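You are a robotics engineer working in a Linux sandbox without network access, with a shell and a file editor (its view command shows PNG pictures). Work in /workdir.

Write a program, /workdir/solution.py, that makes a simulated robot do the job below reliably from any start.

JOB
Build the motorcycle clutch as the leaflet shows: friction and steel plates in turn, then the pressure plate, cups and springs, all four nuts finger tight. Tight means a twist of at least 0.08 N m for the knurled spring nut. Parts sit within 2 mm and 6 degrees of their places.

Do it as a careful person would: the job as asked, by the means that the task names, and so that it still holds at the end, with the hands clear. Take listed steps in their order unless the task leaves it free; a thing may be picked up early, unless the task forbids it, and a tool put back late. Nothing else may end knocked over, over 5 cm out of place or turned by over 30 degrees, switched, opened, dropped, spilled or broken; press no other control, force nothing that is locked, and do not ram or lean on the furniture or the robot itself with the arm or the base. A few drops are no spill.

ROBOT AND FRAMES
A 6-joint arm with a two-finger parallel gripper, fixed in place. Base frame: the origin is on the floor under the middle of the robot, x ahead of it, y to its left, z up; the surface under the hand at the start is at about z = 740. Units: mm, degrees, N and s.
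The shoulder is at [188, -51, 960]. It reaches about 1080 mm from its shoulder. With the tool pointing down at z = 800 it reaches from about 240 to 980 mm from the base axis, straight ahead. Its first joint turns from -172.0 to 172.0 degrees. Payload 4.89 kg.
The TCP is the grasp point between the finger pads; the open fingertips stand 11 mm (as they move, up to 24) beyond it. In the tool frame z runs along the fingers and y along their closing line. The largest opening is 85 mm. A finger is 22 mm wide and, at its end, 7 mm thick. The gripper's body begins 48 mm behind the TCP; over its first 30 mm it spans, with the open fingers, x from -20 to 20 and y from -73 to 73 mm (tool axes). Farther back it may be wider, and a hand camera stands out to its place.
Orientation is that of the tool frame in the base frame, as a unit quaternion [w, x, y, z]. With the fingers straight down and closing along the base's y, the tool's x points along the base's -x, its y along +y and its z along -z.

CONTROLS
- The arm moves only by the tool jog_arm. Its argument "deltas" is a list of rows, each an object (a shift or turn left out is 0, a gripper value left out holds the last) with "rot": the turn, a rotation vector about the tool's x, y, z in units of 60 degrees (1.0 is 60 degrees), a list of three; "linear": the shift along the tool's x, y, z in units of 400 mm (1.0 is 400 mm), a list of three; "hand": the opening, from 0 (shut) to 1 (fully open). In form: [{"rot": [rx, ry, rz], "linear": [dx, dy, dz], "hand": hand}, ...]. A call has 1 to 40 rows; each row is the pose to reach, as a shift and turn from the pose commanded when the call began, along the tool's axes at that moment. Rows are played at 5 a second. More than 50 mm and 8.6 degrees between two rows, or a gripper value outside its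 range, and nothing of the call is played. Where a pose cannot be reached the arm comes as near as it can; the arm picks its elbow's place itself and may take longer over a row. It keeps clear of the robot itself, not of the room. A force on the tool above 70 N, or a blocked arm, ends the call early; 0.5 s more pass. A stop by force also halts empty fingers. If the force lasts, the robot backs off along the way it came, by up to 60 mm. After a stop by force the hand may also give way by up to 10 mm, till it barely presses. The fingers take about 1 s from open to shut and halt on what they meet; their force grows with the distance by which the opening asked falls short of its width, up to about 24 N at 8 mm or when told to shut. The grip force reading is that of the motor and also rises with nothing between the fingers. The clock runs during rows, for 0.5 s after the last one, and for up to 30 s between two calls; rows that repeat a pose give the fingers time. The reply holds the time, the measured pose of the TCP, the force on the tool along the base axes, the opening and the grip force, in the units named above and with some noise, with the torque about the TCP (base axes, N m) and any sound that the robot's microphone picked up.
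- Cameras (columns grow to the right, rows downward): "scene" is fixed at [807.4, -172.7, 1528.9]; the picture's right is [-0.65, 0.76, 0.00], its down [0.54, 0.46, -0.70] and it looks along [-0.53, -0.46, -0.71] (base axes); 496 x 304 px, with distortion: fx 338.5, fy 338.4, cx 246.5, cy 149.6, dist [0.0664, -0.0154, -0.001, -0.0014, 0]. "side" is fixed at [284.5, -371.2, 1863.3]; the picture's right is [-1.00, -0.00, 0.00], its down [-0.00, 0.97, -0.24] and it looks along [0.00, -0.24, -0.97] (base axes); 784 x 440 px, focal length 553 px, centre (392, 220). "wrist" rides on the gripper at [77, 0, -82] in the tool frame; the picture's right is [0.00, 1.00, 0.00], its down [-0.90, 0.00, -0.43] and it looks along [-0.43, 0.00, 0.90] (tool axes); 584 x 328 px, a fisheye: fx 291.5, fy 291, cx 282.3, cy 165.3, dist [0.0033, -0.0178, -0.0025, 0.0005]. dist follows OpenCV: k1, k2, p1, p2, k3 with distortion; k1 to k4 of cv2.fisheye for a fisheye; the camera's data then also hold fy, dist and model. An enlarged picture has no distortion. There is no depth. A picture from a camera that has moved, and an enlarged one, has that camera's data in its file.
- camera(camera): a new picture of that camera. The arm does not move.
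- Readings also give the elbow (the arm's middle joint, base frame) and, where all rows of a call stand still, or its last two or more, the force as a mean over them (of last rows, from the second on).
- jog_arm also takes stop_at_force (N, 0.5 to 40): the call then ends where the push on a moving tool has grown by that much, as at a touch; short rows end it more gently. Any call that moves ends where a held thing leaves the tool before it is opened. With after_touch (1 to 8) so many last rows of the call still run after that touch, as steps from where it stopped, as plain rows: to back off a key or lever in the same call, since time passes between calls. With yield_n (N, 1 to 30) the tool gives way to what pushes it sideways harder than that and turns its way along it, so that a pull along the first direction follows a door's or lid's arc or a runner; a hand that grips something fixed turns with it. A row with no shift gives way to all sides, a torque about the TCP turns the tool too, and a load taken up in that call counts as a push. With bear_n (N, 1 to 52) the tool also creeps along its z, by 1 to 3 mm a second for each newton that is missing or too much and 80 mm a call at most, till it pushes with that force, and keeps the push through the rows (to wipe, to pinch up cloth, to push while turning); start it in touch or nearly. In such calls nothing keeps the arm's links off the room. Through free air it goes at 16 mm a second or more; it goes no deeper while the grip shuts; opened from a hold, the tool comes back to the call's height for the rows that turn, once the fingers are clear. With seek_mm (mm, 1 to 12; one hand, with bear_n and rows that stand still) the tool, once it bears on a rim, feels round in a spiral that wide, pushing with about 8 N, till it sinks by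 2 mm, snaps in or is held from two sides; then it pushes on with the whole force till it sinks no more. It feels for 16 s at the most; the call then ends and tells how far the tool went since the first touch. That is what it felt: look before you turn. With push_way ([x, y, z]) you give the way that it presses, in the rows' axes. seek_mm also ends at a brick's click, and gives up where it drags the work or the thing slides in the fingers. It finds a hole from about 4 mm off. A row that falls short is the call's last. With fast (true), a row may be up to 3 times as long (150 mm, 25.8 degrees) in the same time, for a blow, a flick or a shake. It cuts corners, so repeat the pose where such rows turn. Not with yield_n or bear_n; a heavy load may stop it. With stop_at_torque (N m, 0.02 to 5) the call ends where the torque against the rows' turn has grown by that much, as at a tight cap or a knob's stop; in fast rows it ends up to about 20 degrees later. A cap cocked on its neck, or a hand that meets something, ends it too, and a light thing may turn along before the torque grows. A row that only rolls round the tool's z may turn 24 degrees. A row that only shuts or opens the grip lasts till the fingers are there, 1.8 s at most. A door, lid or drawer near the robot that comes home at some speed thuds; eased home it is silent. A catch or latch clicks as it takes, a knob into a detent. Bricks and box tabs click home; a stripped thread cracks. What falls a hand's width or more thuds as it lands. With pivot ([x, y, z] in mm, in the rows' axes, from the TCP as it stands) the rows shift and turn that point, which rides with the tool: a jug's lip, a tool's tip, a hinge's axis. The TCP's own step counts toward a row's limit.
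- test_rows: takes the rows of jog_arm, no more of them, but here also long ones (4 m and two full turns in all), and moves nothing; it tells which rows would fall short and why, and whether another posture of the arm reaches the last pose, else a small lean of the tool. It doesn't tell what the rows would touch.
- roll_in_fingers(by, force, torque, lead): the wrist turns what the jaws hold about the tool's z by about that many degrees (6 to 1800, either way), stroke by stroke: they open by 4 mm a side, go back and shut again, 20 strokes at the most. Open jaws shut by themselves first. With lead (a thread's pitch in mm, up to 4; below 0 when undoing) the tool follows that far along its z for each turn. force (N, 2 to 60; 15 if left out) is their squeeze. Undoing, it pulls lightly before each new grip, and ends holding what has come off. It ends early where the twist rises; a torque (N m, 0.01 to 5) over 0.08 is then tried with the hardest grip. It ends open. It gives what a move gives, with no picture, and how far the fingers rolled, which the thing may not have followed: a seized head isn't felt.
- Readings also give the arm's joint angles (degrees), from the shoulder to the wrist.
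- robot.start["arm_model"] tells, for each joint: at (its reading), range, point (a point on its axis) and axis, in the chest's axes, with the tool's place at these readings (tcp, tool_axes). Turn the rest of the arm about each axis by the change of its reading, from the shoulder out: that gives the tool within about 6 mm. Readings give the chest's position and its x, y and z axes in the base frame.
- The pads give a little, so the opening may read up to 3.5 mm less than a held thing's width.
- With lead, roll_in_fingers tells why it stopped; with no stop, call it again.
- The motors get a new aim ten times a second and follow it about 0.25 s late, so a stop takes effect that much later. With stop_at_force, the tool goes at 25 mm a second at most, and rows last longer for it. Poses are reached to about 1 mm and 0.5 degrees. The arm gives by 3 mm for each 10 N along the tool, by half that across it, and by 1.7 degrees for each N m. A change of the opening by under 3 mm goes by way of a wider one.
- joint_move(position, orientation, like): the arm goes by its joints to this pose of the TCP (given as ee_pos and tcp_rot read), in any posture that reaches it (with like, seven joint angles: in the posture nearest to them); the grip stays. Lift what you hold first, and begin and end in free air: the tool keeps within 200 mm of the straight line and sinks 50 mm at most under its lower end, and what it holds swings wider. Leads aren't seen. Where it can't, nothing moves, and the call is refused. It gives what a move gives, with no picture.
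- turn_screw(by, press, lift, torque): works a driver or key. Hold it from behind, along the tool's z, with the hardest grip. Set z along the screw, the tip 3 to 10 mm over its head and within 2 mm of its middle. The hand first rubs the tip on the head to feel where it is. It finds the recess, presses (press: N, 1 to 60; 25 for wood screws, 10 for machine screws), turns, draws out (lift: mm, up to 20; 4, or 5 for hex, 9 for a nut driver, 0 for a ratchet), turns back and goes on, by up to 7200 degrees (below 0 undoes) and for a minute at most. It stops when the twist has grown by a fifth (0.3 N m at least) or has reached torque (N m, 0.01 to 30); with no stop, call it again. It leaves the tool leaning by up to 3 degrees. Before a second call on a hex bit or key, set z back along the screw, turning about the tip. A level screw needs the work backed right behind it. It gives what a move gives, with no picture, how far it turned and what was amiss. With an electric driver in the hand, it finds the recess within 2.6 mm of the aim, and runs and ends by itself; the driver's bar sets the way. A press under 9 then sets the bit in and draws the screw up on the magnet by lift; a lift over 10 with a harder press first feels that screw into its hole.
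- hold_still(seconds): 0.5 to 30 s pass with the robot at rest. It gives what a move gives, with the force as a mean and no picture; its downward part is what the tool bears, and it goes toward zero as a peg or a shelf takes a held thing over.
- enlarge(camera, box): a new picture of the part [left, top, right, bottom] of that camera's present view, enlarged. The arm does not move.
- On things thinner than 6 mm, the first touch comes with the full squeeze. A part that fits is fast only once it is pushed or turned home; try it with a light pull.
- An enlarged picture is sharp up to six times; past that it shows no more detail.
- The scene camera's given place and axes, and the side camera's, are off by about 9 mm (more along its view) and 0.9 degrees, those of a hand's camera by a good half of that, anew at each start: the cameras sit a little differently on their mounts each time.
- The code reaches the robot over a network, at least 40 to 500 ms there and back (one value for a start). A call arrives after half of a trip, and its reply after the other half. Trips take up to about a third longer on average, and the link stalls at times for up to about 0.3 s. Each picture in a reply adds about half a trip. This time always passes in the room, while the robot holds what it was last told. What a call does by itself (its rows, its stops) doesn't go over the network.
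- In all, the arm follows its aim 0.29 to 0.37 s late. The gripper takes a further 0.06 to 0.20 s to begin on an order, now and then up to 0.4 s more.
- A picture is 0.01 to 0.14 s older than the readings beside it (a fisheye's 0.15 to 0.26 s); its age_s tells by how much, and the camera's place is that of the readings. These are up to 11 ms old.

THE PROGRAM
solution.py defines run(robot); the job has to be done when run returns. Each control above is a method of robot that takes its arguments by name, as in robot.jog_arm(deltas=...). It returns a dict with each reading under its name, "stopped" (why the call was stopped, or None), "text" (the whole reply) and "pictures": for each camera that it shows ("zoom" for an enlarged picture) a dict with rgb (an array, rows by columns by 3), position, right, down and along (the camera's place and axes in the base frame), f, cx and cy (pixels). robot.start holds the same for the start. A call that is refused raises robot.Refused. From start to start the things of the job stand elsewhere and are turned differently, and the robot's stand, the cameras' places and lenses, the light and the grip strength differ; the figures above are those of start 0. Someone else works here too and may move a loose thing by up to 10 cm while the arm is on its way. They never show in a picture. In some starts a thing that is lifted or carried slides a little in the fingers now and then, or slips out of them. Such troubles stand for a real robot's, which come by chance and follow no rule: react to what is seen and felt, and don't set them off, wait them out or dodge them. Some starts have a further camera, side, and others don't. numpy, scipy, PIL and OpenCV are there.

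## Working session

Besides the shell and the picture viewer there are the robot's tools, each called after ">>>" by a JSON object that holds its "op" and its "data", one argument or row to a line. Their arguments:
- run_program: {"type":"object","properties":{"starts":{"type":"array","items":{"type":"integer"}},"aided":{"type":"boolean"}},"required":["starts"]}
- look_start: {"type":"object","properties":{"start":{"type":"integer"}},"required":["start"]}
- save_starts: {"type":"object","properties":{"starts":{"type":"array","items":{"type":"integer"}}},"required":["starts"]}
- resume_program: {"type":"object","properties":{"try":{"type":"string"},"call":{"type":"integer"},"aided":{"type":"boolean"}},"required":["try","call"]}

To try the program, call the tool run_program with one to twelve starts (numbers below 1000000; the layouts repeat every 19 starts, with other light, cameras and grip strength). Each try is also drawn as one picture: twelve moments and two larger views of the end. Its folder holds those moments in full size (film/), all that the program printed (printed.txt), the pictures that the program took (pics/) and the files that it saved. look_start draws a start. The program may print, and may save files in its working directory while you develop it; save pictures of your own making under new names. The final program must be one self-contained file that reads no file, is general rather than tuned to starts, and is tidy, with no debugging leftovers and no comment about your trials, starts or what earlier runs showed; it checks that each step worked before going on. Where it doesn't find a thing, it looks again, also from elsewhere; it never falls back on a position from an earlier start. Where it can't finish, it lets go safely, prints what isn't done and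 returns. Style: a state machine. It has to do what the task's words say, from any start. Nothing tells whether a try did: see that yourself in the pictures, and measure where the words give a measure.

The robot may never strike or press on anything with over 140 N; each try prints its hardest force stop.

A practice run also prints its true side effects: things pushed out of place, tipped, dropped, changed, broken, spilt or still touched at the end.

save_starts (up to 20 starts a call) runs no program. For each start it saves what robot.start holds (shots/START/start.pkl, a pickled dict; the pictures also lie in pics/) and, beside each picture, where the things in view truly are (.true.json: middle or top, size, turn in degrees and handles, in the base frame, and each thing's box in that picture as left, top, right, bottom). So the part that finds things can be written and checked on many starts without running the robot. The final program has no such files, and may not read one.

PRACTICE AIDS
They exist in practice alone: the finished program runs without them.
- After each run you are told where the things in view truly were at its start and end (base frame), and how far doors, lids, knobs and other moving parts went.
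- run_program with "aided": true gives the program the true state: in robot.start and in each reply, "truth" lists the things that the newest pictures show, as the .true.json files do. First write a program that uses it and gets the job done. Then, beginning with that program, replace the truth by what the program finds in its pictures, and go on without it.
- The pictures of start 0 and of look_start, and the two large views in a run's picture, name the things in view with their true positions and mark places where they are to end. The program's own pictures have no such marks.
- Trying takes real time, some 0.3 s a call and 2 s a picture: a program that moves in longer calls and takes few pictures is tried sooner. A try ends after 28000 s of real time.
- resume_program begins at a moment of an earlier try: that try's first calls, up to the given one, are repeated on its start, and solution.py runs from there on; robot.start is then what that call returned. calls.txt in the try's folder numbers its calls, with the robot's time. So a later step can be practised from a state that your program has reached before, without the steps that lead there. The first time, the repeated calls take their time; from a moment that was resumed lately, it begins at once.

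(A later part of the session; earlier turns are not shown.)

```bash
cd /workdir; cat src/80_job*
```

```text
# ---------------------------------------------------------------- the job

LOOKS = np.array([tool_down(yaw, lean) @ turn([roll, 0, 0]) for yaw in range(0, 360, 20)
                  for lean in (-10, 2, 14, 26, 38) for roll in (-30, -15, 0, 15, 30)])
CALIBRATION_LOOKS = (  # the tool's yaw, lean and roll; the basket's distance and its angles off the camera's axis
    (0, 10, 0, 260, 11, 24), (0, 10, 0, 260, 11, -24), (-30, -22, 0, 230, 11, 0), (-80, 5, 15, 250, 11, 0),
    (-90, 0, 0, 190, 0, 18), (-90, 0, 0, 190, 0, -18), (0, 0, 0, 190, 0, -18), (0, 0, 0, 190, 0, 18),
    (0, 25, -22, 230, 11, 0), (40, 10, 22, 230, 11, 0), (90, 0, 0, 190, 0, 18), (90, 0, 0, 190, 0, -18))
SURVEY_SPOTS = ((0, -30), (300, -40), (320, 170), (0, 190), (-300, 170), (-300, -40))
SEARCH_SPOTS = ((0, 0), (0, 120), (0, -115), (110, 0), (-110, 0), (0, 250), (200, 260), (-200, 260), (200, -120), (-200, -120),
                (400, 260), (-400, 260), (420, -110), (-420, -110), (200, 80), (-200, 80), (420, 80), (-420, 80))
TIGHT, NUT_PITCH, NUT_PROBE, RUB_RADIUS = 0.15, 1.0, 4.5, 54.0
MOST_SETBACKS, MOST_FIXES = 14, 4


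class Job:
    """The state machine: each state does one thing and returns the next state."""

    def __init__(self, robot):
        self.robot, self.arm = robot, Arm(robot)
        self.bench = self.part = self.grip = self.held = self.place = self.release = self.dropped = self.lead = None
        self.setbacks = self.searches = self.fixes = self.count_before_drop = 0
        self.tight, self.surveyed, self.strays = False, False, []

    def run(self):
        state = self.find_basket
        while state:
            try:
                state = state()
            except (Trouble, ValueError, cv2.error) as trouble:
                print(f'{state.__name__}: {trouble}')
                self.setbacks += 1
                state = None if state == self.retreat else self.retreat if state == self.give_up else self.recover
        undone = STEPS[len(self.bench.seated) if self.bench else 0:]
        print('not done: ' + ', '.join(kind.name for kind in undone) if undone else 'the clutch is built')

    # ---- moving and looking

    def load(self):
        return () if self.held is None else apply(self.held, self.part.kind.shell[::7])

    def holding(self):
        return self.held is not None and self.arm.width > self.grip.width - (5 if self.grip.square else 9)

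    def play(self, frames, opening=None):
        if not self.arm.play(frames, opening):
            raise Trouble(self.arm.reply['stopped'] or 'a pose is out of reach')
        if self.held is not None and not self.holding():
            raise Trouble(f'the {self.part.kind.name} slipped out')

    def route_to(self, goal):
        """The two ends of a way to the goal that is high enough to pass over everything, and its rows."""
        bench, load = self.bench, self.load()
        start, end = bench.raised(self.arm.aim, load), bench.raised(goal, load)
        return start, end, plan_route(start, end, lambda frames: bench.room(frames, load))

    def go(self, goal, opening=None):
        arm = self.arm
        start, end, route = self.route_to(goal)
        if route is None:
            raise Trouble('no route')
        if start[2, 3] > arm.aim[2, 3] + 1:
            self.play(straight(arm.aim, start, 20))
        if end[2, 3] > goal[2, 3] + 1:
            route += straight(end, goal, 20)
        self.play(route + [goal] * 2, opening)

    def look_from(self, frames, costs, point, radius):
        """A view of the point from the cheapest of these tool poses that is within reach."""
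        costs = costs + travel_cost(arm_coordinates(frames), arm_coordinates(self.arm.aim))
        costs[(reach_margin(frames) < 3) | (self.bench.room(frames) < 0)] = np.inf
        for k in np.argsort(costs)[:16:3]:
            if np.isfinite(costs[k]) and self.route_to(frames[k])[2]:
                self.go(frames[k], MAX_OPENING)
                return self.arm.picture(point, radius)
        return None

    def look(self, point, distance, radius=np.inf, attempt=0, facing=None, slant=0.3):
        """A view of the point from about straight above; later attempts look from other sides."""
        arm = self.arm
        eyes = (arm.viewpoints(point, distance, LOOKS) @ arm.mount)[:, :3, 3]
        wanted = UP + (slant * heading(137.0 * attempt) if attempt else 0)
        cosine = (eyes - point) @ wanted / distance / np.linalg.norm(wanted)
        costs = np.degrees(np.arccos(np.clip(cosine, -1, 1))) ** 2
        if 75 < span(point, self.bench.at(0, 0)) < 130:
            around_it = point + ring_points(8, 8, 0, 8)
            costs += [2000 * self.bench.hides(eye, around_it) for eye in eyes]
        costs /= 8 if attempt else 40
        if facing is not None:
            costs += abs(wrap(np.degrees(np.arctan2(-LOOKS[:, 1, 0], -LOOKS[:, 0, 0])) - facing)) / 3
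        for farther in (1.0, 1.2, 1.5):
            view = self.look_from(arm.viewpoints(point, distance * farther, LOOKS), costs, point, radius)
            if view is not None:
                return view
        raise Trouble('no place to look from')

    def take_in(self, view, point, reach):
        """Notes the loose parts that the view shows within reach of the point."""
        bench = self.bench
        spot = np.array([point[0], point[1], bench.z])
        found = [part for part in find_small(view, spot, reach, bench.open_at) if bench.untried(part.middle)]
        for part in found:
            part.doubtful = self.surveyed
        found += find_plates(view, spot, reach, bench.open_at)
        found += [confirm(view, part.kind, part.frame, part.kind.sigma) for part in bench.loose
                  if not isinstance(part.kind, Round) and span(part.middle, spot) < reach
                  and (tilt_of(part.frame) > 5 or part.middle[2] > bench.z + 30)]
        bench.note(view, distinct(found), spot, reach - 10)

    def seek_fallen(self, view, spot, reach, kind):
        """Notes where the view may show a part of that kind in any other stance, or on the clutch."""
        bench = self.bench
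        if isinstance(kind, Round):
            self.strays = find_strays(view, bench, kind, spot, reach)[:4]
            if kind is STEPS[len(bench.seated)] and span(spot, bench.at(0, 0)) < 60:
                studs = [np.r_[seat[:2, 3], bench.z + STUD_Z] for seat in seats_for(bench, kind)]
                self.strays += sorted(studs, key=lambda stud: span(stud, spot))
            print('   strays', [apply(inverse(bench.frame), p).round() for p in self.strays])  # DEV
            return
        found = [part for part in find_fallen_plates(view, spot, reach, bench.off_seat, kind) if bench.has_room_for(part)]
        print('   fallen', [(desc(inverse(bench.frame) @ part.frame), round(part.score, 2)) for part in found[:4]])  # DEV
        for part in found[:1]:
            part.doubtful = True
            bench.loose.append(part)

    # ---- states

    def find_basket(self):
        arm = self.arm
        scene = View(self.robot.camera(camera='scene')['pictures']['scene'])
        for _, guess in spot_basket(scene, SHOULDER, 1100, 5.0)[:3]:
            self.bench = Bench(guess)
            view = self.look(guess[:3, 3] + 40 * UP, 360, attempt=self.setbacks,
                             facing=bearing(guess[:3, 3]) - 15)
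            basket = locate_basket(view, guess)
            if basket is not None:
                self.bench.place_basket(basket)
                return self.calibrate
        self.bench = None
        raise Trouble('the basket is not in sight')

    def calibrate(self):
        """Views the basket from many sides, to learn its pose and how the hand camera sits on its mount."""
        arm, bench = self.arm, self.bench
        basket, views, fits, misfit = bench.frame, [], [], np.inf
        for yaw, lean, roll, distance, above, aside in CALIBRATION_LOOKS:
            middle, scales = apply(basket, 45 * UP), list(itertools.product((1, 0.7), (1, 0.6, 0.2)))
            rotations = [tool_down(bearing(middle) - 15 + yaw * a, lean * b) @ turn([roll * b, 0, 0]) for a, b in scales]
            view = self.look_from(arm.viewpoints(middle, distance, rotations, above, aside),
                                  np.array([50 * (1 - a) + 75 * (1 - b) for a, b in scales]), middle, 90)
            if view is not None:
                fit, agreement = fit_pose([view], BASKET, basket, [5, 5, 6, 0.8, 0.8, 1.5])
                if agreement > 0.6:
                    views.append(view)
                    fits.append(fit)
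                    arm.mount_error, basket, misfit = solve_mount(views, fits, BASKET)
        if len(views) < 8 or misfit > 0.7:
            self.bench, arm.mount_error = None, np.eye(4)
            raise Trouble('the views of the basket disagree')
        print('   calibrated', len(views), misfit, desc(basket))  # DEV
        arm.tint = tint_of(views, fits)
        bench.place_basket(basket)
        return self.survey

    def survey(self):
        bench = self.bench
        views = [self.look(bench.at(x, y), 400, facing=yaw_of(bench.frame) - 90) for x, y in SURVEY_SPOTS]
        bench.leaflet, bench.leaflet_half = find_leaflet(views, bench.frame) or (bench.leaflet, bench.leaflet_half)
        bench.rails = find_rails(views, bench.frame)
        for view, (x, y) in zip(views, SURVEY_SPOTS):
            self.take_in(view, bench.at(x, y), 240)
        self.surveyed = True
        return self.choose

    def search(self):
        """Looks for a missing part: where it was last, in the clutch, then all over the bench."""
        bench, kind = self.bench, self.missing()
        lead = next((part.middle for part in reversed(bench.gone) if part.kind is kind), None)
        spots = [bench.at(x, y) for x, y in SEARCH_SPOTS]
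        if lead is not None:
            spots = [np.r_[lead[:2], bench.z]] + sorted(spots, key=lambda spot: span(spot, lead))
        if not np.array_equal(lead, self.lead):
            self.lead, self.searches, self.strays = lead, 0, []
        self.strays = [place for place in self.strays if bench.untried(place)]
        if self.strays:
            self.part = Part(kind, upright_at(kind, self.strays.pop(0)))
            return self.examine
        attempt, index = divmod(self.searches, len(spots))
        if index == 0:
            bench.barren = []
        if attempt > 1:
            print(f'a {kind.name} is nowhere to be found')
            return self.retreat
        lids = [part for part in bench.loose if part.kind is PRESSURE and not part.cleared]
        if lids and isinstance(kind, Plate) and (attempt or kind is not self.dropped):
            return self.suspect_under(lids[0], kind)
        self.searches += 1
        view = self.look(spots[index] + 20 * UP, 260, attempt=attempt)
        if kind is STEPS[len(bench.seated)] and span(spots[index], bench.at(0, 0)) < 90:
            for seat in seats_for(bench, kind):
                frame = self.seen_in(view, kind, seat)
                if frame is not None and kind is not NUT:
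                    self.note_seated(Part(kind, frame))
        self.take_in(view, spots[index], 150)
        if self.missing() is kind:
            self.seek_fallen(view, spots[index], 150, kind)
        return self.choose

    def suspect_under(self, lid, kind):
        """Supposes a plate under the pressure plate, so that this is moved away."""
        part = Part(kind, lid.frame @ pose(-kind.height * UP))
        part.doubtful = lid.cleared = True
        self.bench.loose.append(part)
        return self.choose

    def missing(self):
        """The kind of part that has to be found before the work can go on."""
        bench = self.bench
        known = [part.kind for part in bench.loose + bench.seated]
        if self.dropped and known.count(self.dropped) < self.count_before_drop:
            return self.dropped
        kind = STEPS[len(bench.seated)]
        return None if any(part.kind is kind for part in bench.loose) else kind

    def choose(self):
        """Picks the part for the next step, or one that is in its way."""
        bench = self.bench
        if len(bench.seated) == len(STEPS) or self.setbacks > MOST_SETBACKS:
            return self.retreat
        if self.missing():
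            return self.search
        options = ([part for part in bench.loose if span(part.middle, bench.at(0, 0)) < WALL_OUT + part.kind.radius
                    and part.middle[2] > bench.z + GEAR_Z]
                   or [part for part in bench.loose if part.kind is STEPS[len(bench.seated)]])
        self.part = min(options, key=lambda part: span(part.middle, bench.at(0, 60))
                        + 150 * (part.failures + len(bench.covering(part)) - 4 * part.doubtful))
        for _ in range(3):
            self.part = next(iter(bench.covering(self.part)), self.part)
        return self.inspect

    def inspect(self):
        """Looks closely at the part and its neighbours."""
        bench, part = self.bench, self.part
        view = self.look(part.middle, 230, attempt=part.failures)
        self.take_in(view, part.middle, 130)
        if part in bench.loose and isinstance(part.kind, Round) and (part.failures or part.last_seen is not view):
            return self.examine
        if part in bench.loose and part.last_seen is not view and (part.doubtful or not bench.covering(part)):
            bench.forget(part)
            self.setbacks += 1
        if part not in bench.loose or bench.covering(part):
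            return self.choose
        if part.kind is PRESSURE:
            part.frame = best_turn(view, KNOB, part.frame, (0, 90))
        return self.plan

    def examine(self):
        """Makes out from three sides whether a cup, spring or nut is there, and how it lies."""
        bench, part, point = self.bench, self.part, self.part.middle
        views = [self.look(point, 195, 55, 3 * part.failures + side, slant=0.55) for side in (1, 2, 3)]
        filled, outlined = find_stance(views, bench, part)
        print('   examined %.2f %.2f' % (filled, outlined))  # DEV
        if filled < 0.25 or outlined < (0.0 if part.kind is SPRING else 0.4):
            bench.barren.append(point)
            if part in bench.loose:
                bench.forget(part)
                self.setbacks += 1
            return self.choose
        bench.loose = [other for other in bench.loose if not same_place(other, part)] + [part]
        part.view, self.strays = views[-1], []
        return self.plan

    def plan(self):
        part = self.part
        part.failures, part.doubtful = part.failures + 1, False
        self.grip = plan_grip(self.bench, part, self.arm.aim, lambda grip: next(self.plans(inverse(grip.tool), grip), None))
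        if self.grip is None and part.failures < 2:
            raise Trouble(f'no grip fits the {part.kind.name}')
        return self.pick if self.grip else self.drag

    def drag(self):
        """Draws a part that no grip fits a little way into the open."""
        part = self.part
        start, way = plan_drag(self.bench, part)
        self.go(shifted(start, 16 * UP), 0)
        self.arm.settle(shifted(start, 16 * UP), 0.7)
        self.arm.move(shifted(self.arm.aim, -14 * UP), row_mm=2, stop_at_force=5)
        self.arm.rub(np.outer(np.linspace(0, 1, 20), way))
        part.frame, part.view, part.doubtful = shifted(part.frame, 0.7 * way), None, True
        self.setbacks += 1
        return self.choose

    def goes_in(self, grip):
        return grip.square and self.part.kind is STEPS[len(self.bench.seated)]

    def plans(self, held, grip, place=None):
        """Where the part can go with this grip, each place with the tool's pose for letting go there."""
        bench, kind = self.bench, self.part.kind
        ledge = LEDGE_Z[kind] if self.goes_in(grip) else 0 if isinstance(kind, Round) else MAT_Z
        if place is not None or self.goes_in(grip):
            options = turns_of(kind, seats_for(bench, kind) if place is None else [place])
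        else:
            options = resting_options(bench, self.part, held, grip.width)
        tool = self.part.frame @ grip.tool if self.held is None else self.arm.aim
        return plan_release(bench, options, held, grip.width, tool, bench.z + ledge)

    def aim(self, place=None):
        plans = self.plans(self.held, self.grip, place)
        settled = place is not None or self.goes_in(self.grip)
        plan = next(plans, None) if settled else first_that_leads_on(self.bench, self.part.kind, plans)
        if plan is None:
            raise Trouble('no room to let go')
        self.place, self.release = plan

    def pick(self):
        arm, bench, part, grip = self.arm, self.bench, self.part, self.grip
        kind = part.kind
        self.go(shifted(part.frame @ grip.tool, 36 * UP), grip.opening)
        rough = isinstance(kind, Round) and not grip.square
        if not (rough and bench.is_fallen(part)):
            view = arm.picture(part.middle, kind.radius + 14)
            frame, agreement = fit_pose([part.view or view, view], kind, part.frame, kind.sigma)
            if agreement > 0.45 and span(frame[:3, 3], part.frame[:3, 3]) < 3.5:
                part.frame = frame
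            elif bench.hides(view.origin, part.shell[::9]) < 0.3 or not isinstance(kind, Round):
                raise Trouble(f'the {kind.name} is not where it was')
        near = shifted(part.frame @ grip.tool, 14 * UP)
        self.play(straight(arm.aim, near, 12) + [near])
        arm.settle(near, 1.0, 0 if grip.opening > grip.width + 10 else 3)
        extra = 3.0 if grip.low else 0.0
        if not arm.sink(arm.tool[2, 3] - near[2, 3] + 14 + extra, 2.0 + extra + rough, 2.0):
            raise Trouble(f'the fingers met something on the way to the {kind.name}')
        arm.ease()
        arm.set_fingers(0)
        if abs(arm.width + 1.25 - grip.width) > (6.5 if rough else 2.75):
            raise Trouble(f'the fingers hold {arm.width} mm, not a {kind.name}')
        if rough:
            grip.width = max(grip.width, arm.width + 1.25)
        self.held = inverse(arm.tool) @ part.frame
        self.held[1, 3] = inverse(grip.tool)[1, 3]
        bench.loose.remove(part)
        on_rails = tilt_of(part.frame) < 2.5 and abs(part.frame[2, 3] - bench.z - RAIL_Z) < 2
        if grip.square and isinstance(kind, Plate) and on_rails:
            bench.vacated.append(part.frame)
        part.failures = 0
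        return self.carry

    def see_held(self):
        """Measures how the part sits in the fingers; returns how far it has moved in them."""
        arm, kind, before = self.arm, self.part.kind, self.held
        view = arm.picture(apply(arm.tool @ before, [0, 0, kind.height / 2]), kind.radius + 14).from_tool()
        fits = [fit_pose([view], kind, before, kind.held_sigma)]
        if fits[0][1] < (0.8 if self.part.failures else kind.held_agreement):
            fits += [fit_pose([view], kind, before, np.multiply([1.5, 1, 1.5, 3, 4, 2], scale)) for scale in (1, 2.5)]
        self.held, agreement = max(fits, key=lambda fit: fit[1] + 0.1 * (fit is fits[0]))
        if agreement < 0.45:
            self.held = before
            raise Trouble(f'the {kind.name} does not show in the fingers')
        return np.abs(apply(self.held, kind.shell) - apply(before, kind.shell)).max()

    def carry(self):
        self.play(straight(self.arm.aim, shifted(self.arm.aim, 15 * UP), 5))
        self.aim()
        self.go(self.bench.raised(self.release, self.load()))
        return self.insert if self.goes_in(self.grip) else self.set_aside

    def over_place(self, height):
        """The tool's pose that has the part over its place, its underside at least so high above the bench."""
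        return shifted(self.release, max(0.0, self.bench.z + height - (self.release @ self.held)[2, 3]) * UP)

    def line_up(self, height, tolerance, least=0):
        """Brings the part over its place, and sees that it has not slid in the fingers meanwhile."""
        for _ in range(4):
            self.aim(self.place)
            above = self.over_place(height)
            self.play(straight(self.arm.aim, above, 10) + [above])
            self.arm.settle(above, tolerance, least, self.held[:3, 3], 0.3 if isinstance(self.part.kind, Plate) else 0.55)
            if self.see_held() < 0.6:
                return

    def lower(self, height, beyond, slack):
        """Takes the part down to that height, or by `beyond` more."""
        down = self.arm.sink(self.arm.tool[2, 3] - self.over_place(height)[2, 3] + beyond, slack + beyond)
        print('   lowered', down, self.arm.tool[:3, 3] - self.over_place(height)[:3, 3], self.arm.force)  # DEV
        if not self.holding():
            raise Trouble(f'the {self.part.kind.name} slipped out')
        return down

    def let_go(self):
        self.arm.ease()
        self.arm.set_fingers(self.grip.width + 2 * RELEASE_SLACK)
        self.held = None

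    def set_aside(self):
        """Puts the part down where it is out of the way and can be taken with a better grip."""
        part, small = self.part, isinstance(self.part.kind, Round)
        if small:
            self.play(straight(self.arm.aim, shifted(self.release, 7 * UP), 10) + [shifted(self.release, 7 * UP)])
        else:
            self.see_held()
            self.line_up(self.place[2, 3] - self.bench.z + 7, 1.5)
        self.lower(0.0, 0.8, 5.0)
        self.let_go()
        part.frame, part.view, part.failures, part.doubtful, part.cleared = self.place, None, 0, small, True
        self.bench.loose.append(part)
        self.setbacks += 1
        return self.choose

    def insert(self):
        kind = self.part.kind
        self.fixes, hover = 0, HOVER_Z.get(kind, 0.0)
        self.see_held()
        if kind in ENTRY_Z:
            self.line_up(ENTRY_Z[kind], 1.0, 3)
            if not self.lower(hover, NUT_PROBE * (kind is NUT), 2.5):
                raise Trouble(f'the {kind.name} does not go down to its place')
        if kind is NUT:
            return self.tighten if self.arm.tool[2, 3] > self.release[2, 3] - NUT_PROBE / 2 else self.turn_over
        if kind is SPRING:
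            self.arm.settle(self.over_place(hover), 0.3, 0, apply(self.held, kind.height / 2 * UP), 0.8)
        else:
            self.line_up(hover, 0.3 if kind is CUP else 0.2)
        print('   release', step_between(self.release @ self.held, self.arm.tool @ self.held))  # DEV
        self.let_go()
        return self.check

    def turn_over(self):
        """A nut that slides down its stud is upside down. It is put aside, and turned by one grip after another."""
        self.held = self.held @ pose(NUT.height * UP, turn([180, 0, 0]))
        self.grip.square = False
        return self.carry

    def tighten(self):
        """Runs the nut down till the twist rises."""
        self.held = None
        for _ in range(5):
            self.arm.roll(1800, 15, TIGHT, NUT_PITCH)
            print({k: v for k, v in self.arm.reply.items() if k not in ('text', 'pictures', 'truth') and k[:5] not in 'joint chest elbow tcp_r'})  # DEV
            if self.arm.reply['stopped']:
                break
        self.tight = 'torque asked for' in (self.arm.reply['stopped'] or '')
        return self.check

    def seen_in(self, view, kind, seat):
        """The pose of such a part if the view shows it well down in that seat, else None."""
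        model = InPack(kind, seat[2, 3] - self.bench.z) if isinstance(kind, Plate) else SPRING_TOP if kind is SPRING else kind
        seat = shifted(seat, -NUT_TRAVEL * (kind is NUT) * UP)
        frame, agreement = fit_pose([view], model, seat, kind.seat_sigma)
        offset = inverse(seat) @ frame
        print('   sits', kind.name, desc(offset), 'a%.2f c%.2f' % (agreement, model.colour(view, frame)))  # DEV
        coloured = model.colour(view, frame) > 0.3 or kind is NUT and agreement > 0.7
        if (agreement > 0.45 and coloured and np.hypot(*offset[:2, 3]) < 2
                and abs(offset[2, 3]) < kind.seat_slack and tilt_of(offset) < 2.5):
            return pose([*frame[:2, 3], seat[2, 3]], rot_z(yaw_of(frame)))

    def check(self):
        """Looks whether the part sits in its place, or is caught above it."""
        bench, part, kind = self.bench, self.part, self.part.kind
        for attempt in range(2 * self.fixes, 2 * self.fixes + 2):
            view = self.look(bench.at(0, 0, WALL_Z), 170, 80 if kind.radius > 20 else 55, attempt)
            frame = self.seen_in(view, kind, self.place)
            if frame is not None and kind is PRESSURE and span(frame[:3, 3], bench.at(0, 0)) > 0.8 and self.setbacks < 3:
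                part.frame, part.view = frame, view
                bench.loose.append(part)
                raise Trouble(f'the {kind.name} is off its middle')
            if frame is not None and (kind is not NUT or self.tight):
                self.note_seated(Part(kind, frame))
                return self.choose
        self.fixes += 1
        caught = find_caught(view, kind, self.place, bench.z + WALL_Z) if self.fixes <= MOST_FIXES else None
        if caught is not None:
            print('   caught', desc(inverse(bench.frame) @ caught.frame), caught.score)  # DEV
            part.frame = caught.frame
            return self.grip_nut_again if kind is NUT else self.rub_home
        self.note_drop(self.place)
        raise Trouble(f'the {kind.name} does not sit in its place')

    def rub_home(self):
        """Rubs a plate that is caught on the hub or the wall, at its high side, so that it drops."""
        frame, kind = self.part.frame, self.part.kind
        high = bearing(-frame[:3, 2]) + (0, 25, -25)[self.fixes % 3]
        spot = self.bench.at(0, 0) + RUB_RADIUS * heading(high)
        spot[2] = max(self.part.shell[:, 2].max(), self.bench.z + HUB_Z) + tip_length(0) + 3
        tools = np.array([pose(spot, tool_down(high + side)) for side in (90, -90)])
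        self.go(tools[np.argmax(reach_margin(tools))], 0)
        self.arm.settle(tools[np.argmax(reach_margin(tools))], 0.6)
        self.arm.rub([min(2.0, k / 6) * heading(45 * k) for k in range(30)])
        return self.check

    def grip_nut_again(self):
        """Takes hold of a nut that stands on its stud and is not yet tight."""
        tool = shifted(self.release, (self.part.frame[2, 3] - self.place[2, 3]) * UP)
        self.go(shifted(tool, 14 * UP), self.grip.width + 2 * RELEASE_SLACK)
        self.arm.settle(shifted(tool, 14 * UP), 1.0, 3)
        return self.tighten if self.arm.sink(14, 2.0) else self.check

    def note_seated(self, part):
        self.bench.seated.append(part)
        self.setbacks = self.searches = 0

    def note_drop(self, frame):
        bench, part = self.bench, self.part
        part.frame, self.held, self.dropped = frame, None, part.kind
        known = 1 + sum(other.kind is part.kind for other in bench.loose + bench.seated)
        self.count_before_drop = min(known, STEPS.count(part.kind))
        bench.gone.append(part)

    def recover(self):
        arm = self.arm
        if self.bench is None:
            return self.find_basket if self.setbacks <= MOST_SETBACKS else None
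        if self.holding():
            if self.setbacks > MOST_SETBACKS:
                return self.give_up
            self.part.failures += 1
            self.grip.square = self.grip.square and self.part.failures < 3
            return self.carry
        if self.held is not None:
            self.note_drop(arm.tool @ self.held)
        elif self.part in self.bench.loose and self.part.doubtful:
            self.bench.forget(self.part)
        elif arm.opening < 1 and self.grip:
            arm.set_fingers(self.grip.opening)
        return self.choose

    def give_up(self):
        """Lowers the part till it rests on something, and lets go."""
        underside = apply(self.arm.tool @ self.held, self.part.kind.shell)[:, 2].min()
        self.arm.move(shifted(self.arm.aim, (self.bench.z - underside) * UP), row_mm=4, stop_at_force=4)
        self.let_go()
        return self.retreat

    def retreat(self):
        self.look(self.bench.at(0, 0, 60), 330)
        return None


def run(robot):
    Job(robot).run()
```

```bash
cd /workdir; cat src/10_geometry.py src/20_robot_model.py src/70_arm.py
```

```text
"""Builds the motorcycle clutch: plates, pressure plate, cups, springs and nuts.

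The hand camera is calibrated on the clutch basket; every part is then found by fitting its
edges in enlarged pictures, on the bench, in the fingers and again in its place.
Units are mm, degrees, N and N m; poses are 4 x 4 matrices in the base frame.
"""
import copy
import functools
import heapq
import itertools

import cv2
import numpy as np
from scipy.optimize import least_squares
from scipy.spatial import cKDTree
from scipy.spatial.transform import Rotation

UP = np.array([0.0, 0.0, 1.0])
ROUGH_BENCH_Z = 740.0


class Trouble(Exception):
    """A step did not work; the state machine looks again and has another go."""


# ---------------------------------------------------------------- geometry

def turn(vector):
    return Rotation.from_rotvec(vector, degrees=True).as_matrix()


def turn_vector(matrix):
    return Rotation.from_matrix(matrix).as_rotvec(degrees=True)


def rot_z(angle):
    return turn([0.0, 0.0, angle])


def heading(angle):
    return np.array([np.cos(np.radians(angle)), np.sin(np.radians(angle)), 0.0])


def bearing(vector):
    return float(np.degrees(np.arctan2(vector[1], vector[0])))


def wrap(angle, period=360.0):
    return (angle + period / 2) % period - period / 2


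def pose(position=(0.0, 0.0, 0.0), rotation=None):
    frame = np.eye(4)
    frame[:3, 3] = position
    if rotation is not None:
        frame[:3, :3] = rotation
    return frame


def inverse(frame):
    return pose(-frame[:3, :3].T @ frame[:3, 3], frame[:3, :3].T)


def apply(frame, points):
    return np.asarray(points, float) @ frame[:3, :3].T + frame[:3, 3]


def placed(frames, points):
    """The points as each of several poses carries them."""
    return np.einsum('nij,kj->nki', frames[:, :3, :3], points) + frames[:, None, :3, 3]


def shifted(frame, offset):
    return pose(frame[:3, 3] + offset, frame[:3, :3])


def nudged(frame, step):
    """The pose after a step: a shift and a turn about its own origin, both in base axes."""
    return pose(frame[:3, 3] + step[:3], turn(step[3:]) @ frame[:3, :3])


def step_between(a, b):
    return np.r_[b[:3, 3] - a[:3, 3], turn_vector(b[:3, :3] @ a[:3, :3].T)]


def tilt_of(frame):
    return float(np.degrees(np.arccos(np.clip(frame[2, 2], -1, 1))))


def yaw_of(frame):
    return bearing([frame[0, 0] + frame[1, 1], frame[1, 0] - frame[0, 1]])


def span(a, b):
    """Horizontal distance between two points."""
    return float(np.hypot(a[0] - b[0], a[1] - b[1]))


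def between(a, b, share):
    rotation = a[:3, :3] @ turn(turn_vector(a[:3, :3].T @ b[:3, :3]) * share)
    return pose(a[:3, 3] + (b[:3, 3] - a[:3, 3]) * share, rotation)


def tool_down(yaw, lean=0.0):
    """Tool axes with the fingers down, closing across `yaw`, leaning about the closing line."""
    return rot_z(yaw) @ np.diag([-1.0, 1.0, -1.0]) @ turn([0.0, lean, 0.0])


# ---------------------------------------------------------------- the robot's shape and reach

SHOULDER = np.array([60.0, 0.0, 960.0])
UPPER_ARM, FOREARM, SIDE_OFFSET, WRIST_OFFSET, TOOL_LENGTH = 425.0, 392.0, 134.0, 100.0, 242.0
POST = np.array([-97.0, -168.0])
MAX_OPENING, FINGER_HALF = 85.0, 11.0


def tip_length(opening):
    """How far the fingertips stand beyond the TCP."""
    return 11.0 + np.sqrt(57.5 ** 2 - (opening / 2 - 5.5) ** 2) - 44.1


def finger_boxes(opening):
    """The gripper as boxes (half width, inner y, outer y, near z, far z) of its +y side."""
    y, tip = opening / 2, tip_length(opening)
    return [(11.0, y, y + 7.5, tip - 38, tip),
            (8.0, y, y + 15.0, tip - 38, tip - 6),
            (20.0, max(y - 8, 0.0), y + 24.0, tip - 60, tip - 36),
            (15.0, y, 0.5 * y + 52.0, tip - 85, tip - 43)]


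def hand_boxes(opening, squeezed):
    """The same for the whole hand, with the room that the fingers close over, as (low, high)."""
    reach = tip_length(squeezed) - tip_length(opening)
    boxes = [[(-half, min(inner, squeezed / 2), near), (half, outer, far + reach)]
             for half, inner, outer, near, far in finger_boxes(opening)]
    return np.array(boxes + [[(-38, -73, -80), (38, 73, -48)], [(50, -30, -115), (105, 30, -65)],
                             [(-65, -65, -310), (65, 65, -80)]], float)


def box_corners(boxes):
    """The corners of the boxes and of their mirror images in y."""
    corners = np.array([corner for box in boxes for corner in itertools.product(*box.T)])
    return np.vstack([corners, corners * [1, -1, 1]])


def arm_coordinates(frames):
    """Per pose: first joint, wrist radius, TCP height, two leans and the last joint."""
    frames = np.asarray(frames).reshape(-1, 4, 4)
    x, z = frames[:, :3, 0], frames[:, :3, 2]
    wrist = frames[:, :3, 3] - z * TOOL_LENGTH - SHOULDER
    radius = np.sqrt(np.maximum(wrist[:, 0] ** 2 + wrist[:, 1] ** 2 - SIDE_OFFSET ** 2, 1.0))
    first = np.arctan2(wrist[:, 1], wrist[:, 0]) - np.arctan2(SIDE_OFFSET, radius)
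    outward = np.stack([np.cos(first), np.sin(first), 0 * first], 1)
    left = np.cross(UP, outward)
    link = np.cross(z, left)
    link /= np.linalg.norm(link, axis=1, keepdims=True)
    pitch = np.arctan2(link[:, 2], (link * outward).sum(1))
    roll = np.arcsin(np.clip((z * left).sum(1), -1, 1))
    last = np.arctan2((np.cross(x, link) * z).sum(1), -(link * x).sum(1))
    return np.stack([np.degrees(first), radius, frames[:, 2, 3],
                     np.degrees(pitch), np.degrees(roll), np.degrees(last)], 1)


def frames_from(coordinates):
    """The inverse of arm_coordinates."""
    first, radius, height, pitch, roll, last = np.atleast_2d(coordinates).T
    base = Rotation.from_euler('z', first[:, None], degrees=True).as_matrix()
    hand = Rotation.from_euler('YXZ', np.stack([-pitch, -roll, last], 1), degrees=True).as_matrix()
    frames = np.tile(np.eye(4), (len(first), 1, 1))
    frames[:, :3, :3] = base @ tool_down(0) @ hand
    frames[:, :3, 3] = (SHOULDER + base[:, :, 0] * radius[:, None] + base[:, :, 1] * SIDE_OFFSET
                        + frames[:, :3, 2] * TOOL_LENGTH)
    frames[:, 2, 3] = height
    return frames


def reach_margin(frames):
    """Per pose, roughly in mm: room to the arm's limits, to the post on its stand and under its wrist."""
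    frames = np.asarray(frames).reshape(-1, 4, 4)
    first, radius, height, pitch, _, last = arm_coordinates(frames).T
    out = radius - WRIST_OFFSET * np.cos(np.radians(pitch))
    up = (height - frames[:, 2, 2] * TOOL_LENGTH - SHOULDER[2]
          - WRIST_OFFSET * np.sin(np.radians(pitch)))
    distance = np.hypot(out, up)
    cosine = (UPPER_ARM ** 2 + distance ** 2 - FOREARM ** 2) / (2 * UPPER_ARM * distance)
    elbow = UPPER_ARM * np.cos(np.arctan2(up, out) + np.arccos(np.clip(cosine, -1, 1)))
    share = np.linspace(0, 1, 15)
    along = elbow[:, None] + (out - elbow)[:, None] * share
    post = POST - SHOULDER[:2]
    c, s = np.cos(np.radians(first))[:, None], np.sin(np.radians(first))[:, None]
    gap = np.hypot(post[0] * c + post[1] * s - along, post[1] * c - post[0] * s - 7.0)
    past_post = (gap - 102.0 - 10.0 * np.minimum(1, 8 * share)).min(1)
    return np.min([past_post, UPPER_ARM + FOREARM - 7.0 - distance, out - 160.0, up + 100.0,
                   2 * (168.0 - abs(last)), 5 * (first + 142.0), 5 * (165.0 - first)], 0)


# ---------------------------------------------------------------- the arm

ROW_MM, ROW_DEGREES, ROWS_PER_CALL = 42.0, 8.0, 40
STIFFNESS = 3.3


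def steps_between(a, b, row_mm=ROW_MM):
    """How many rows the way from a to b takes."""
    return max(np.linalg.norm(b[:3, 3] - a[:3, 3]) / row_mm,
               np.linalg.norm(turn_vector(a[:3, :3].T @ b[:3, :3])) / ROW_DEGREES)


def straight(a, b, row_mm=ROW_MM):
    count = max(1, int(np.ceil(steps_between(a, b, row_mm))))
    return [between(a, b, k / count) for k in range(1, count + 1)]


def travel_cost(a, b):
    """Roughly the rows needed between poses given as arm coordinates."""
    return np.linalg.norm((a - b) / [3.0, ROW_MM, ROW_MM, ROW_DEGREES, ROW_DEGREES, ROW_DEGREES], axis=-1)


def through(stations):
    """Poses, one for each row, on straight lines through the given arm coordinates."""
    legs = [np.linspace(a, b, 2 + int(4 * travel_cost(a, b)))[1:] for a, b in zip(stations, stations[1:])]
    frames = frames_from(np.vstack([stations[0]] + legs))
    shift = np.linalg.norm(np.diff(frames[:, :3, 3], axis=0), axis=1)
    cosine = (np.einsum('nij,nij->n', frames[:-1, :3, :3], frames[1:, :3, :3]) - 1) / 2
    turned = np.degrees(np.arccos(np.clip(cosine, -1, 1)))
    rows = np.r_[0, np.cumsum(np.maximum(shift / ROW_MM, turned / ROW_DEGREES))]
    ends = np.cumsum([0] + [len(leg) for leg in legs])
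    marks = np.concatenate([np.linspace(rows[a], rows[b], 1 + int(np.ceil(rows[b] - rows[a] - 1e-3)))[1:]
                            for a, b in zip(ends, ends[1:])])
    coordinates = np.vstack([stations[0]] + legs)
    return frames_from(np.stack([np.interp(np.r_[0, marks], rows, column) for column in coordinates.T], 1))


def plan_route(start, goal, room):
    """Rows from start to goal within the arm's reach; `room` tells each pose's room to spare."""
    a, b = arm_coordinates([start, goal])
    random = np.random.default_rng(0)
    plans = [np.array([a, b])]
    for out, pitch, rise, first, last in [(0, 0, rise, 0, 1) for rise in (0, 30, 70, 120, 190)] + list(
            random.uniform([-100, -35, 0, -0.4, 0.6], [280, 10, 190, 0.4, 1.4], (600, 5))):
        stations = a + (b - a) * np.clip([0, first, random.uniform(first, last), last, 1], 0, 1)[:, None]
        stations[2] += [0, out, 0, pitch, 0, 0]
        stations[1:4, 2] = np.maximum(stations[1:4, 2], min(a[2], b[2]) + rise)
        plans.append(stations)
    least_reach = min(0.0, reach_margin([start, goal]).min() - 1.5)
    least_room = min(0.0, room(np.array([start, goal])).min() - 1.5)
    for stations in sorted(plans, key=lambda plan: travel_cost(plan[1:], plan[:-1]).sum()):
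        frames = through(stations)
        if reach_margin(frames).min() >= least_reach and room(frames).min() >= least_room:
            return list(frames[1:]) or [goal]
    return None


class Arm:
    """The robot's controls in terms of poses in the base frame."""

    def __init__(self, robot):
        self.robot = robot
        self._read(robot.start)
        self.aim, self.opening = self.tool, min(self.width, MAX_OPENING)
        self.lens = robot.start['pictures']['wrist']
        self.mounts = [inverse(self.tool) @ camera_frame(self.lens)]
        self.mount_error, self.tint = np.eye(4), np.ones(3)

    def _read(self, reply):
        w, x, y, z = reply['tcp_rot']
        self.tool = pose(reply['ee_pos'], Rotation.from_quat([x, y, z, w]).as_matrix())
        self.width = reply['grip_width']
        self.force = np.array(reply['contact_force'], float)
        self.reply = reply

    @property
    def mount(self):
        """The hand camera's given pose in the tool frame."""
        mounts = np.array(self.mounts)
        return pose(np.median(mounts[:, :3, 3], 0), Rotation.from_matrix(mounts[:, :3, :3]).mean().as_matrix())

    def _call(self, control, **arguments):
        try:
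            self._read(control(**arguments))
        except self.robot.Refused as refusal:
            self._read(self.robot.hold_still(seconds=0.5))
            self.aim = self.tool
            raise Trouble(f'the robot refused a move: {refusal}')

    def play(self, frames, opening=None, **options):
        """Plays the poses as rows; False if something ended them early."""
        self.opening = self.opening if opening is None else float(np.clip(opening, 0, MAX_OPENING))
        frames = list(frames)
        while frames:
            rows, back = [], inverse(self.aim)
            for frame in frames[:ROWS_PER_CALL]:
                step = back @ frame
                rotation = turn_vector(step[:3, :3])
                if np.linalg.norm(rotation) > 165:
                    break
                rows.append({'linear': (step[:3, 3] / 400).tolist(), 'rot': (rotation / 60).tolist(),
                             'hand': self.opening / MAX_OPENING})
            self._call(self.robot.jog_arm, deltas=rows, **options)
            self.aim, frames = frames[len(rows) - 1], frames[len(rows):]
            if self.reply['stopped'] or 'out of reach' in self.reply['text']:
                self.aim = self.tool
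                return False
        return True

    def move(self, goal, opening=None, rest=0, row_mm=ROW_MM, **options):
        return self.play(straight(self.aim, goal, row_mm) + [goal] * rest, opening, **options)

    def settle(self, goal, tolerance, least=0, point=(0.0, 0.0, 0.0), degrees=0.6):
        """Brings a point that rides with the tool close to where the goal has it.

        The arm stops a little differently each time, so it comes again and again,
        `least` times or more, and aims off by its mean error.
        """
        point, errors = pose(point), []
        for attempt in range(100):
            errors.append(step_between(self.aim @ point, self.tool @ point))
            miss = step_between(goal @ point, self.tool @ point)
            size = max(np.hypot(*miss[:2]) / tolerance, abs(miss[2]) / 0.8, np.linalg.norm(miss[3:]) / degrees)
            if attempt >= least and size < 1.03 ** attempt:
                return
            aim = nudged(goal @ point, -np.mean(errors, 0)) @ inverse(point)
            if not self.play([shifted(aim, 2 * UP), aim, aim]):
                break
        raise Trouble('the arm cannot settle')

    def sink(self, depth, slack, row_mm=1.5):
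        """Goes straight down; where something holds the tool up, it feels for a way past.

        True if it came within `slack` of that depth.
        """
        line, end = self.aim, self.tool[2, 3] - depth
        for attempt in range(7):
            goal = shifted(line, (attempt > 0) * 0.6 * heading(137.0 * attempt) - depth * UP)
            top = shifted(goal, (self.aim[2, 3] + (attempt > 0) - goal[2, 3]) * UP)
            self.play([top] + straight(top, goal, row_mm) + [goal], stop_at_force=5)
            if self.tool[2, 3] < end + slack:
                return True
        return False

    def ease(self):
        """Rises till the tool no longer presses down."""
        for _ in range(3):
            if self.force[2] < 2:
                return
            self.move(shifted(self.aim, self.force[2] / STIFFNESS * UP), rest=2)

    def set_fingers(self, opening):
        self.play([self.aim] * 3, opening)

    def rub(self, shifts):
        """Comes down on what is just below, and makes these shifts while pressing on it lightly."""
        self.play([self.aim] * 8 + [shifted(self.aim, shift) for shift in shifts], bear_n=4)
        self.aim = self.tool

    def roll(self, by, force, torque, lead):
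        self._call(self.robot.roll_in_fingers, by=by, force=force, torque=torque, lead=lead)
        self.aim, self.opening = self.tool, self.width

    def picture(self, point, radius):
        """An enlarged hand-camera view of the ball of that radius round a point."""
        local = apply(inverse(self.tool @ self.mount @ self.mount_error), point)
        height, width = self.lens['rgb'].shape[:2]
        half = np.clip(self.lens['f'] * np.arctan2(radius, np.linalg.norm(local)), 30, height / 2)
        middle = np.clip(lens_project(self.lens, local), half, [width - half, height - half])
        aside = np.sqrt(max(self.lens['f'] ** 2 - (abs(middle[1] - self.lens['cy']) + half) ** 2, half ** 2)) - half
        middle[0] = np.clip(middle[0], self.lens['cx'] - aside, self.lens['cx'] + aside)
        box = [int(round(value)) for value in (*(middle - half), *(middle + half))]
        picture = self.robot.enlarge(camera='wrist', box=box)['pictures']['zoom']
        self.mounts = self.mounts[-14:] + [inverse(self.tool) @ camera_frame(picture)]
        return View(picture, self.mount_error, camera_frame(picture) @ inverse(self.mount),
                    self.width, self.tint)

    def viewpoints(self, point, distance, rotations, above=11.0, aside=0.0):
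        """Tool poses with these axes from which the hand camera sees the point so many degrees off its axis."""
        seen_at = apply(self.mount @ self.mount_error, distance * turn([above, aside, 0])[:, 2])
        return np.array([pose(point - rotation @ seen_at, rotation) for rotation in rotations])
```

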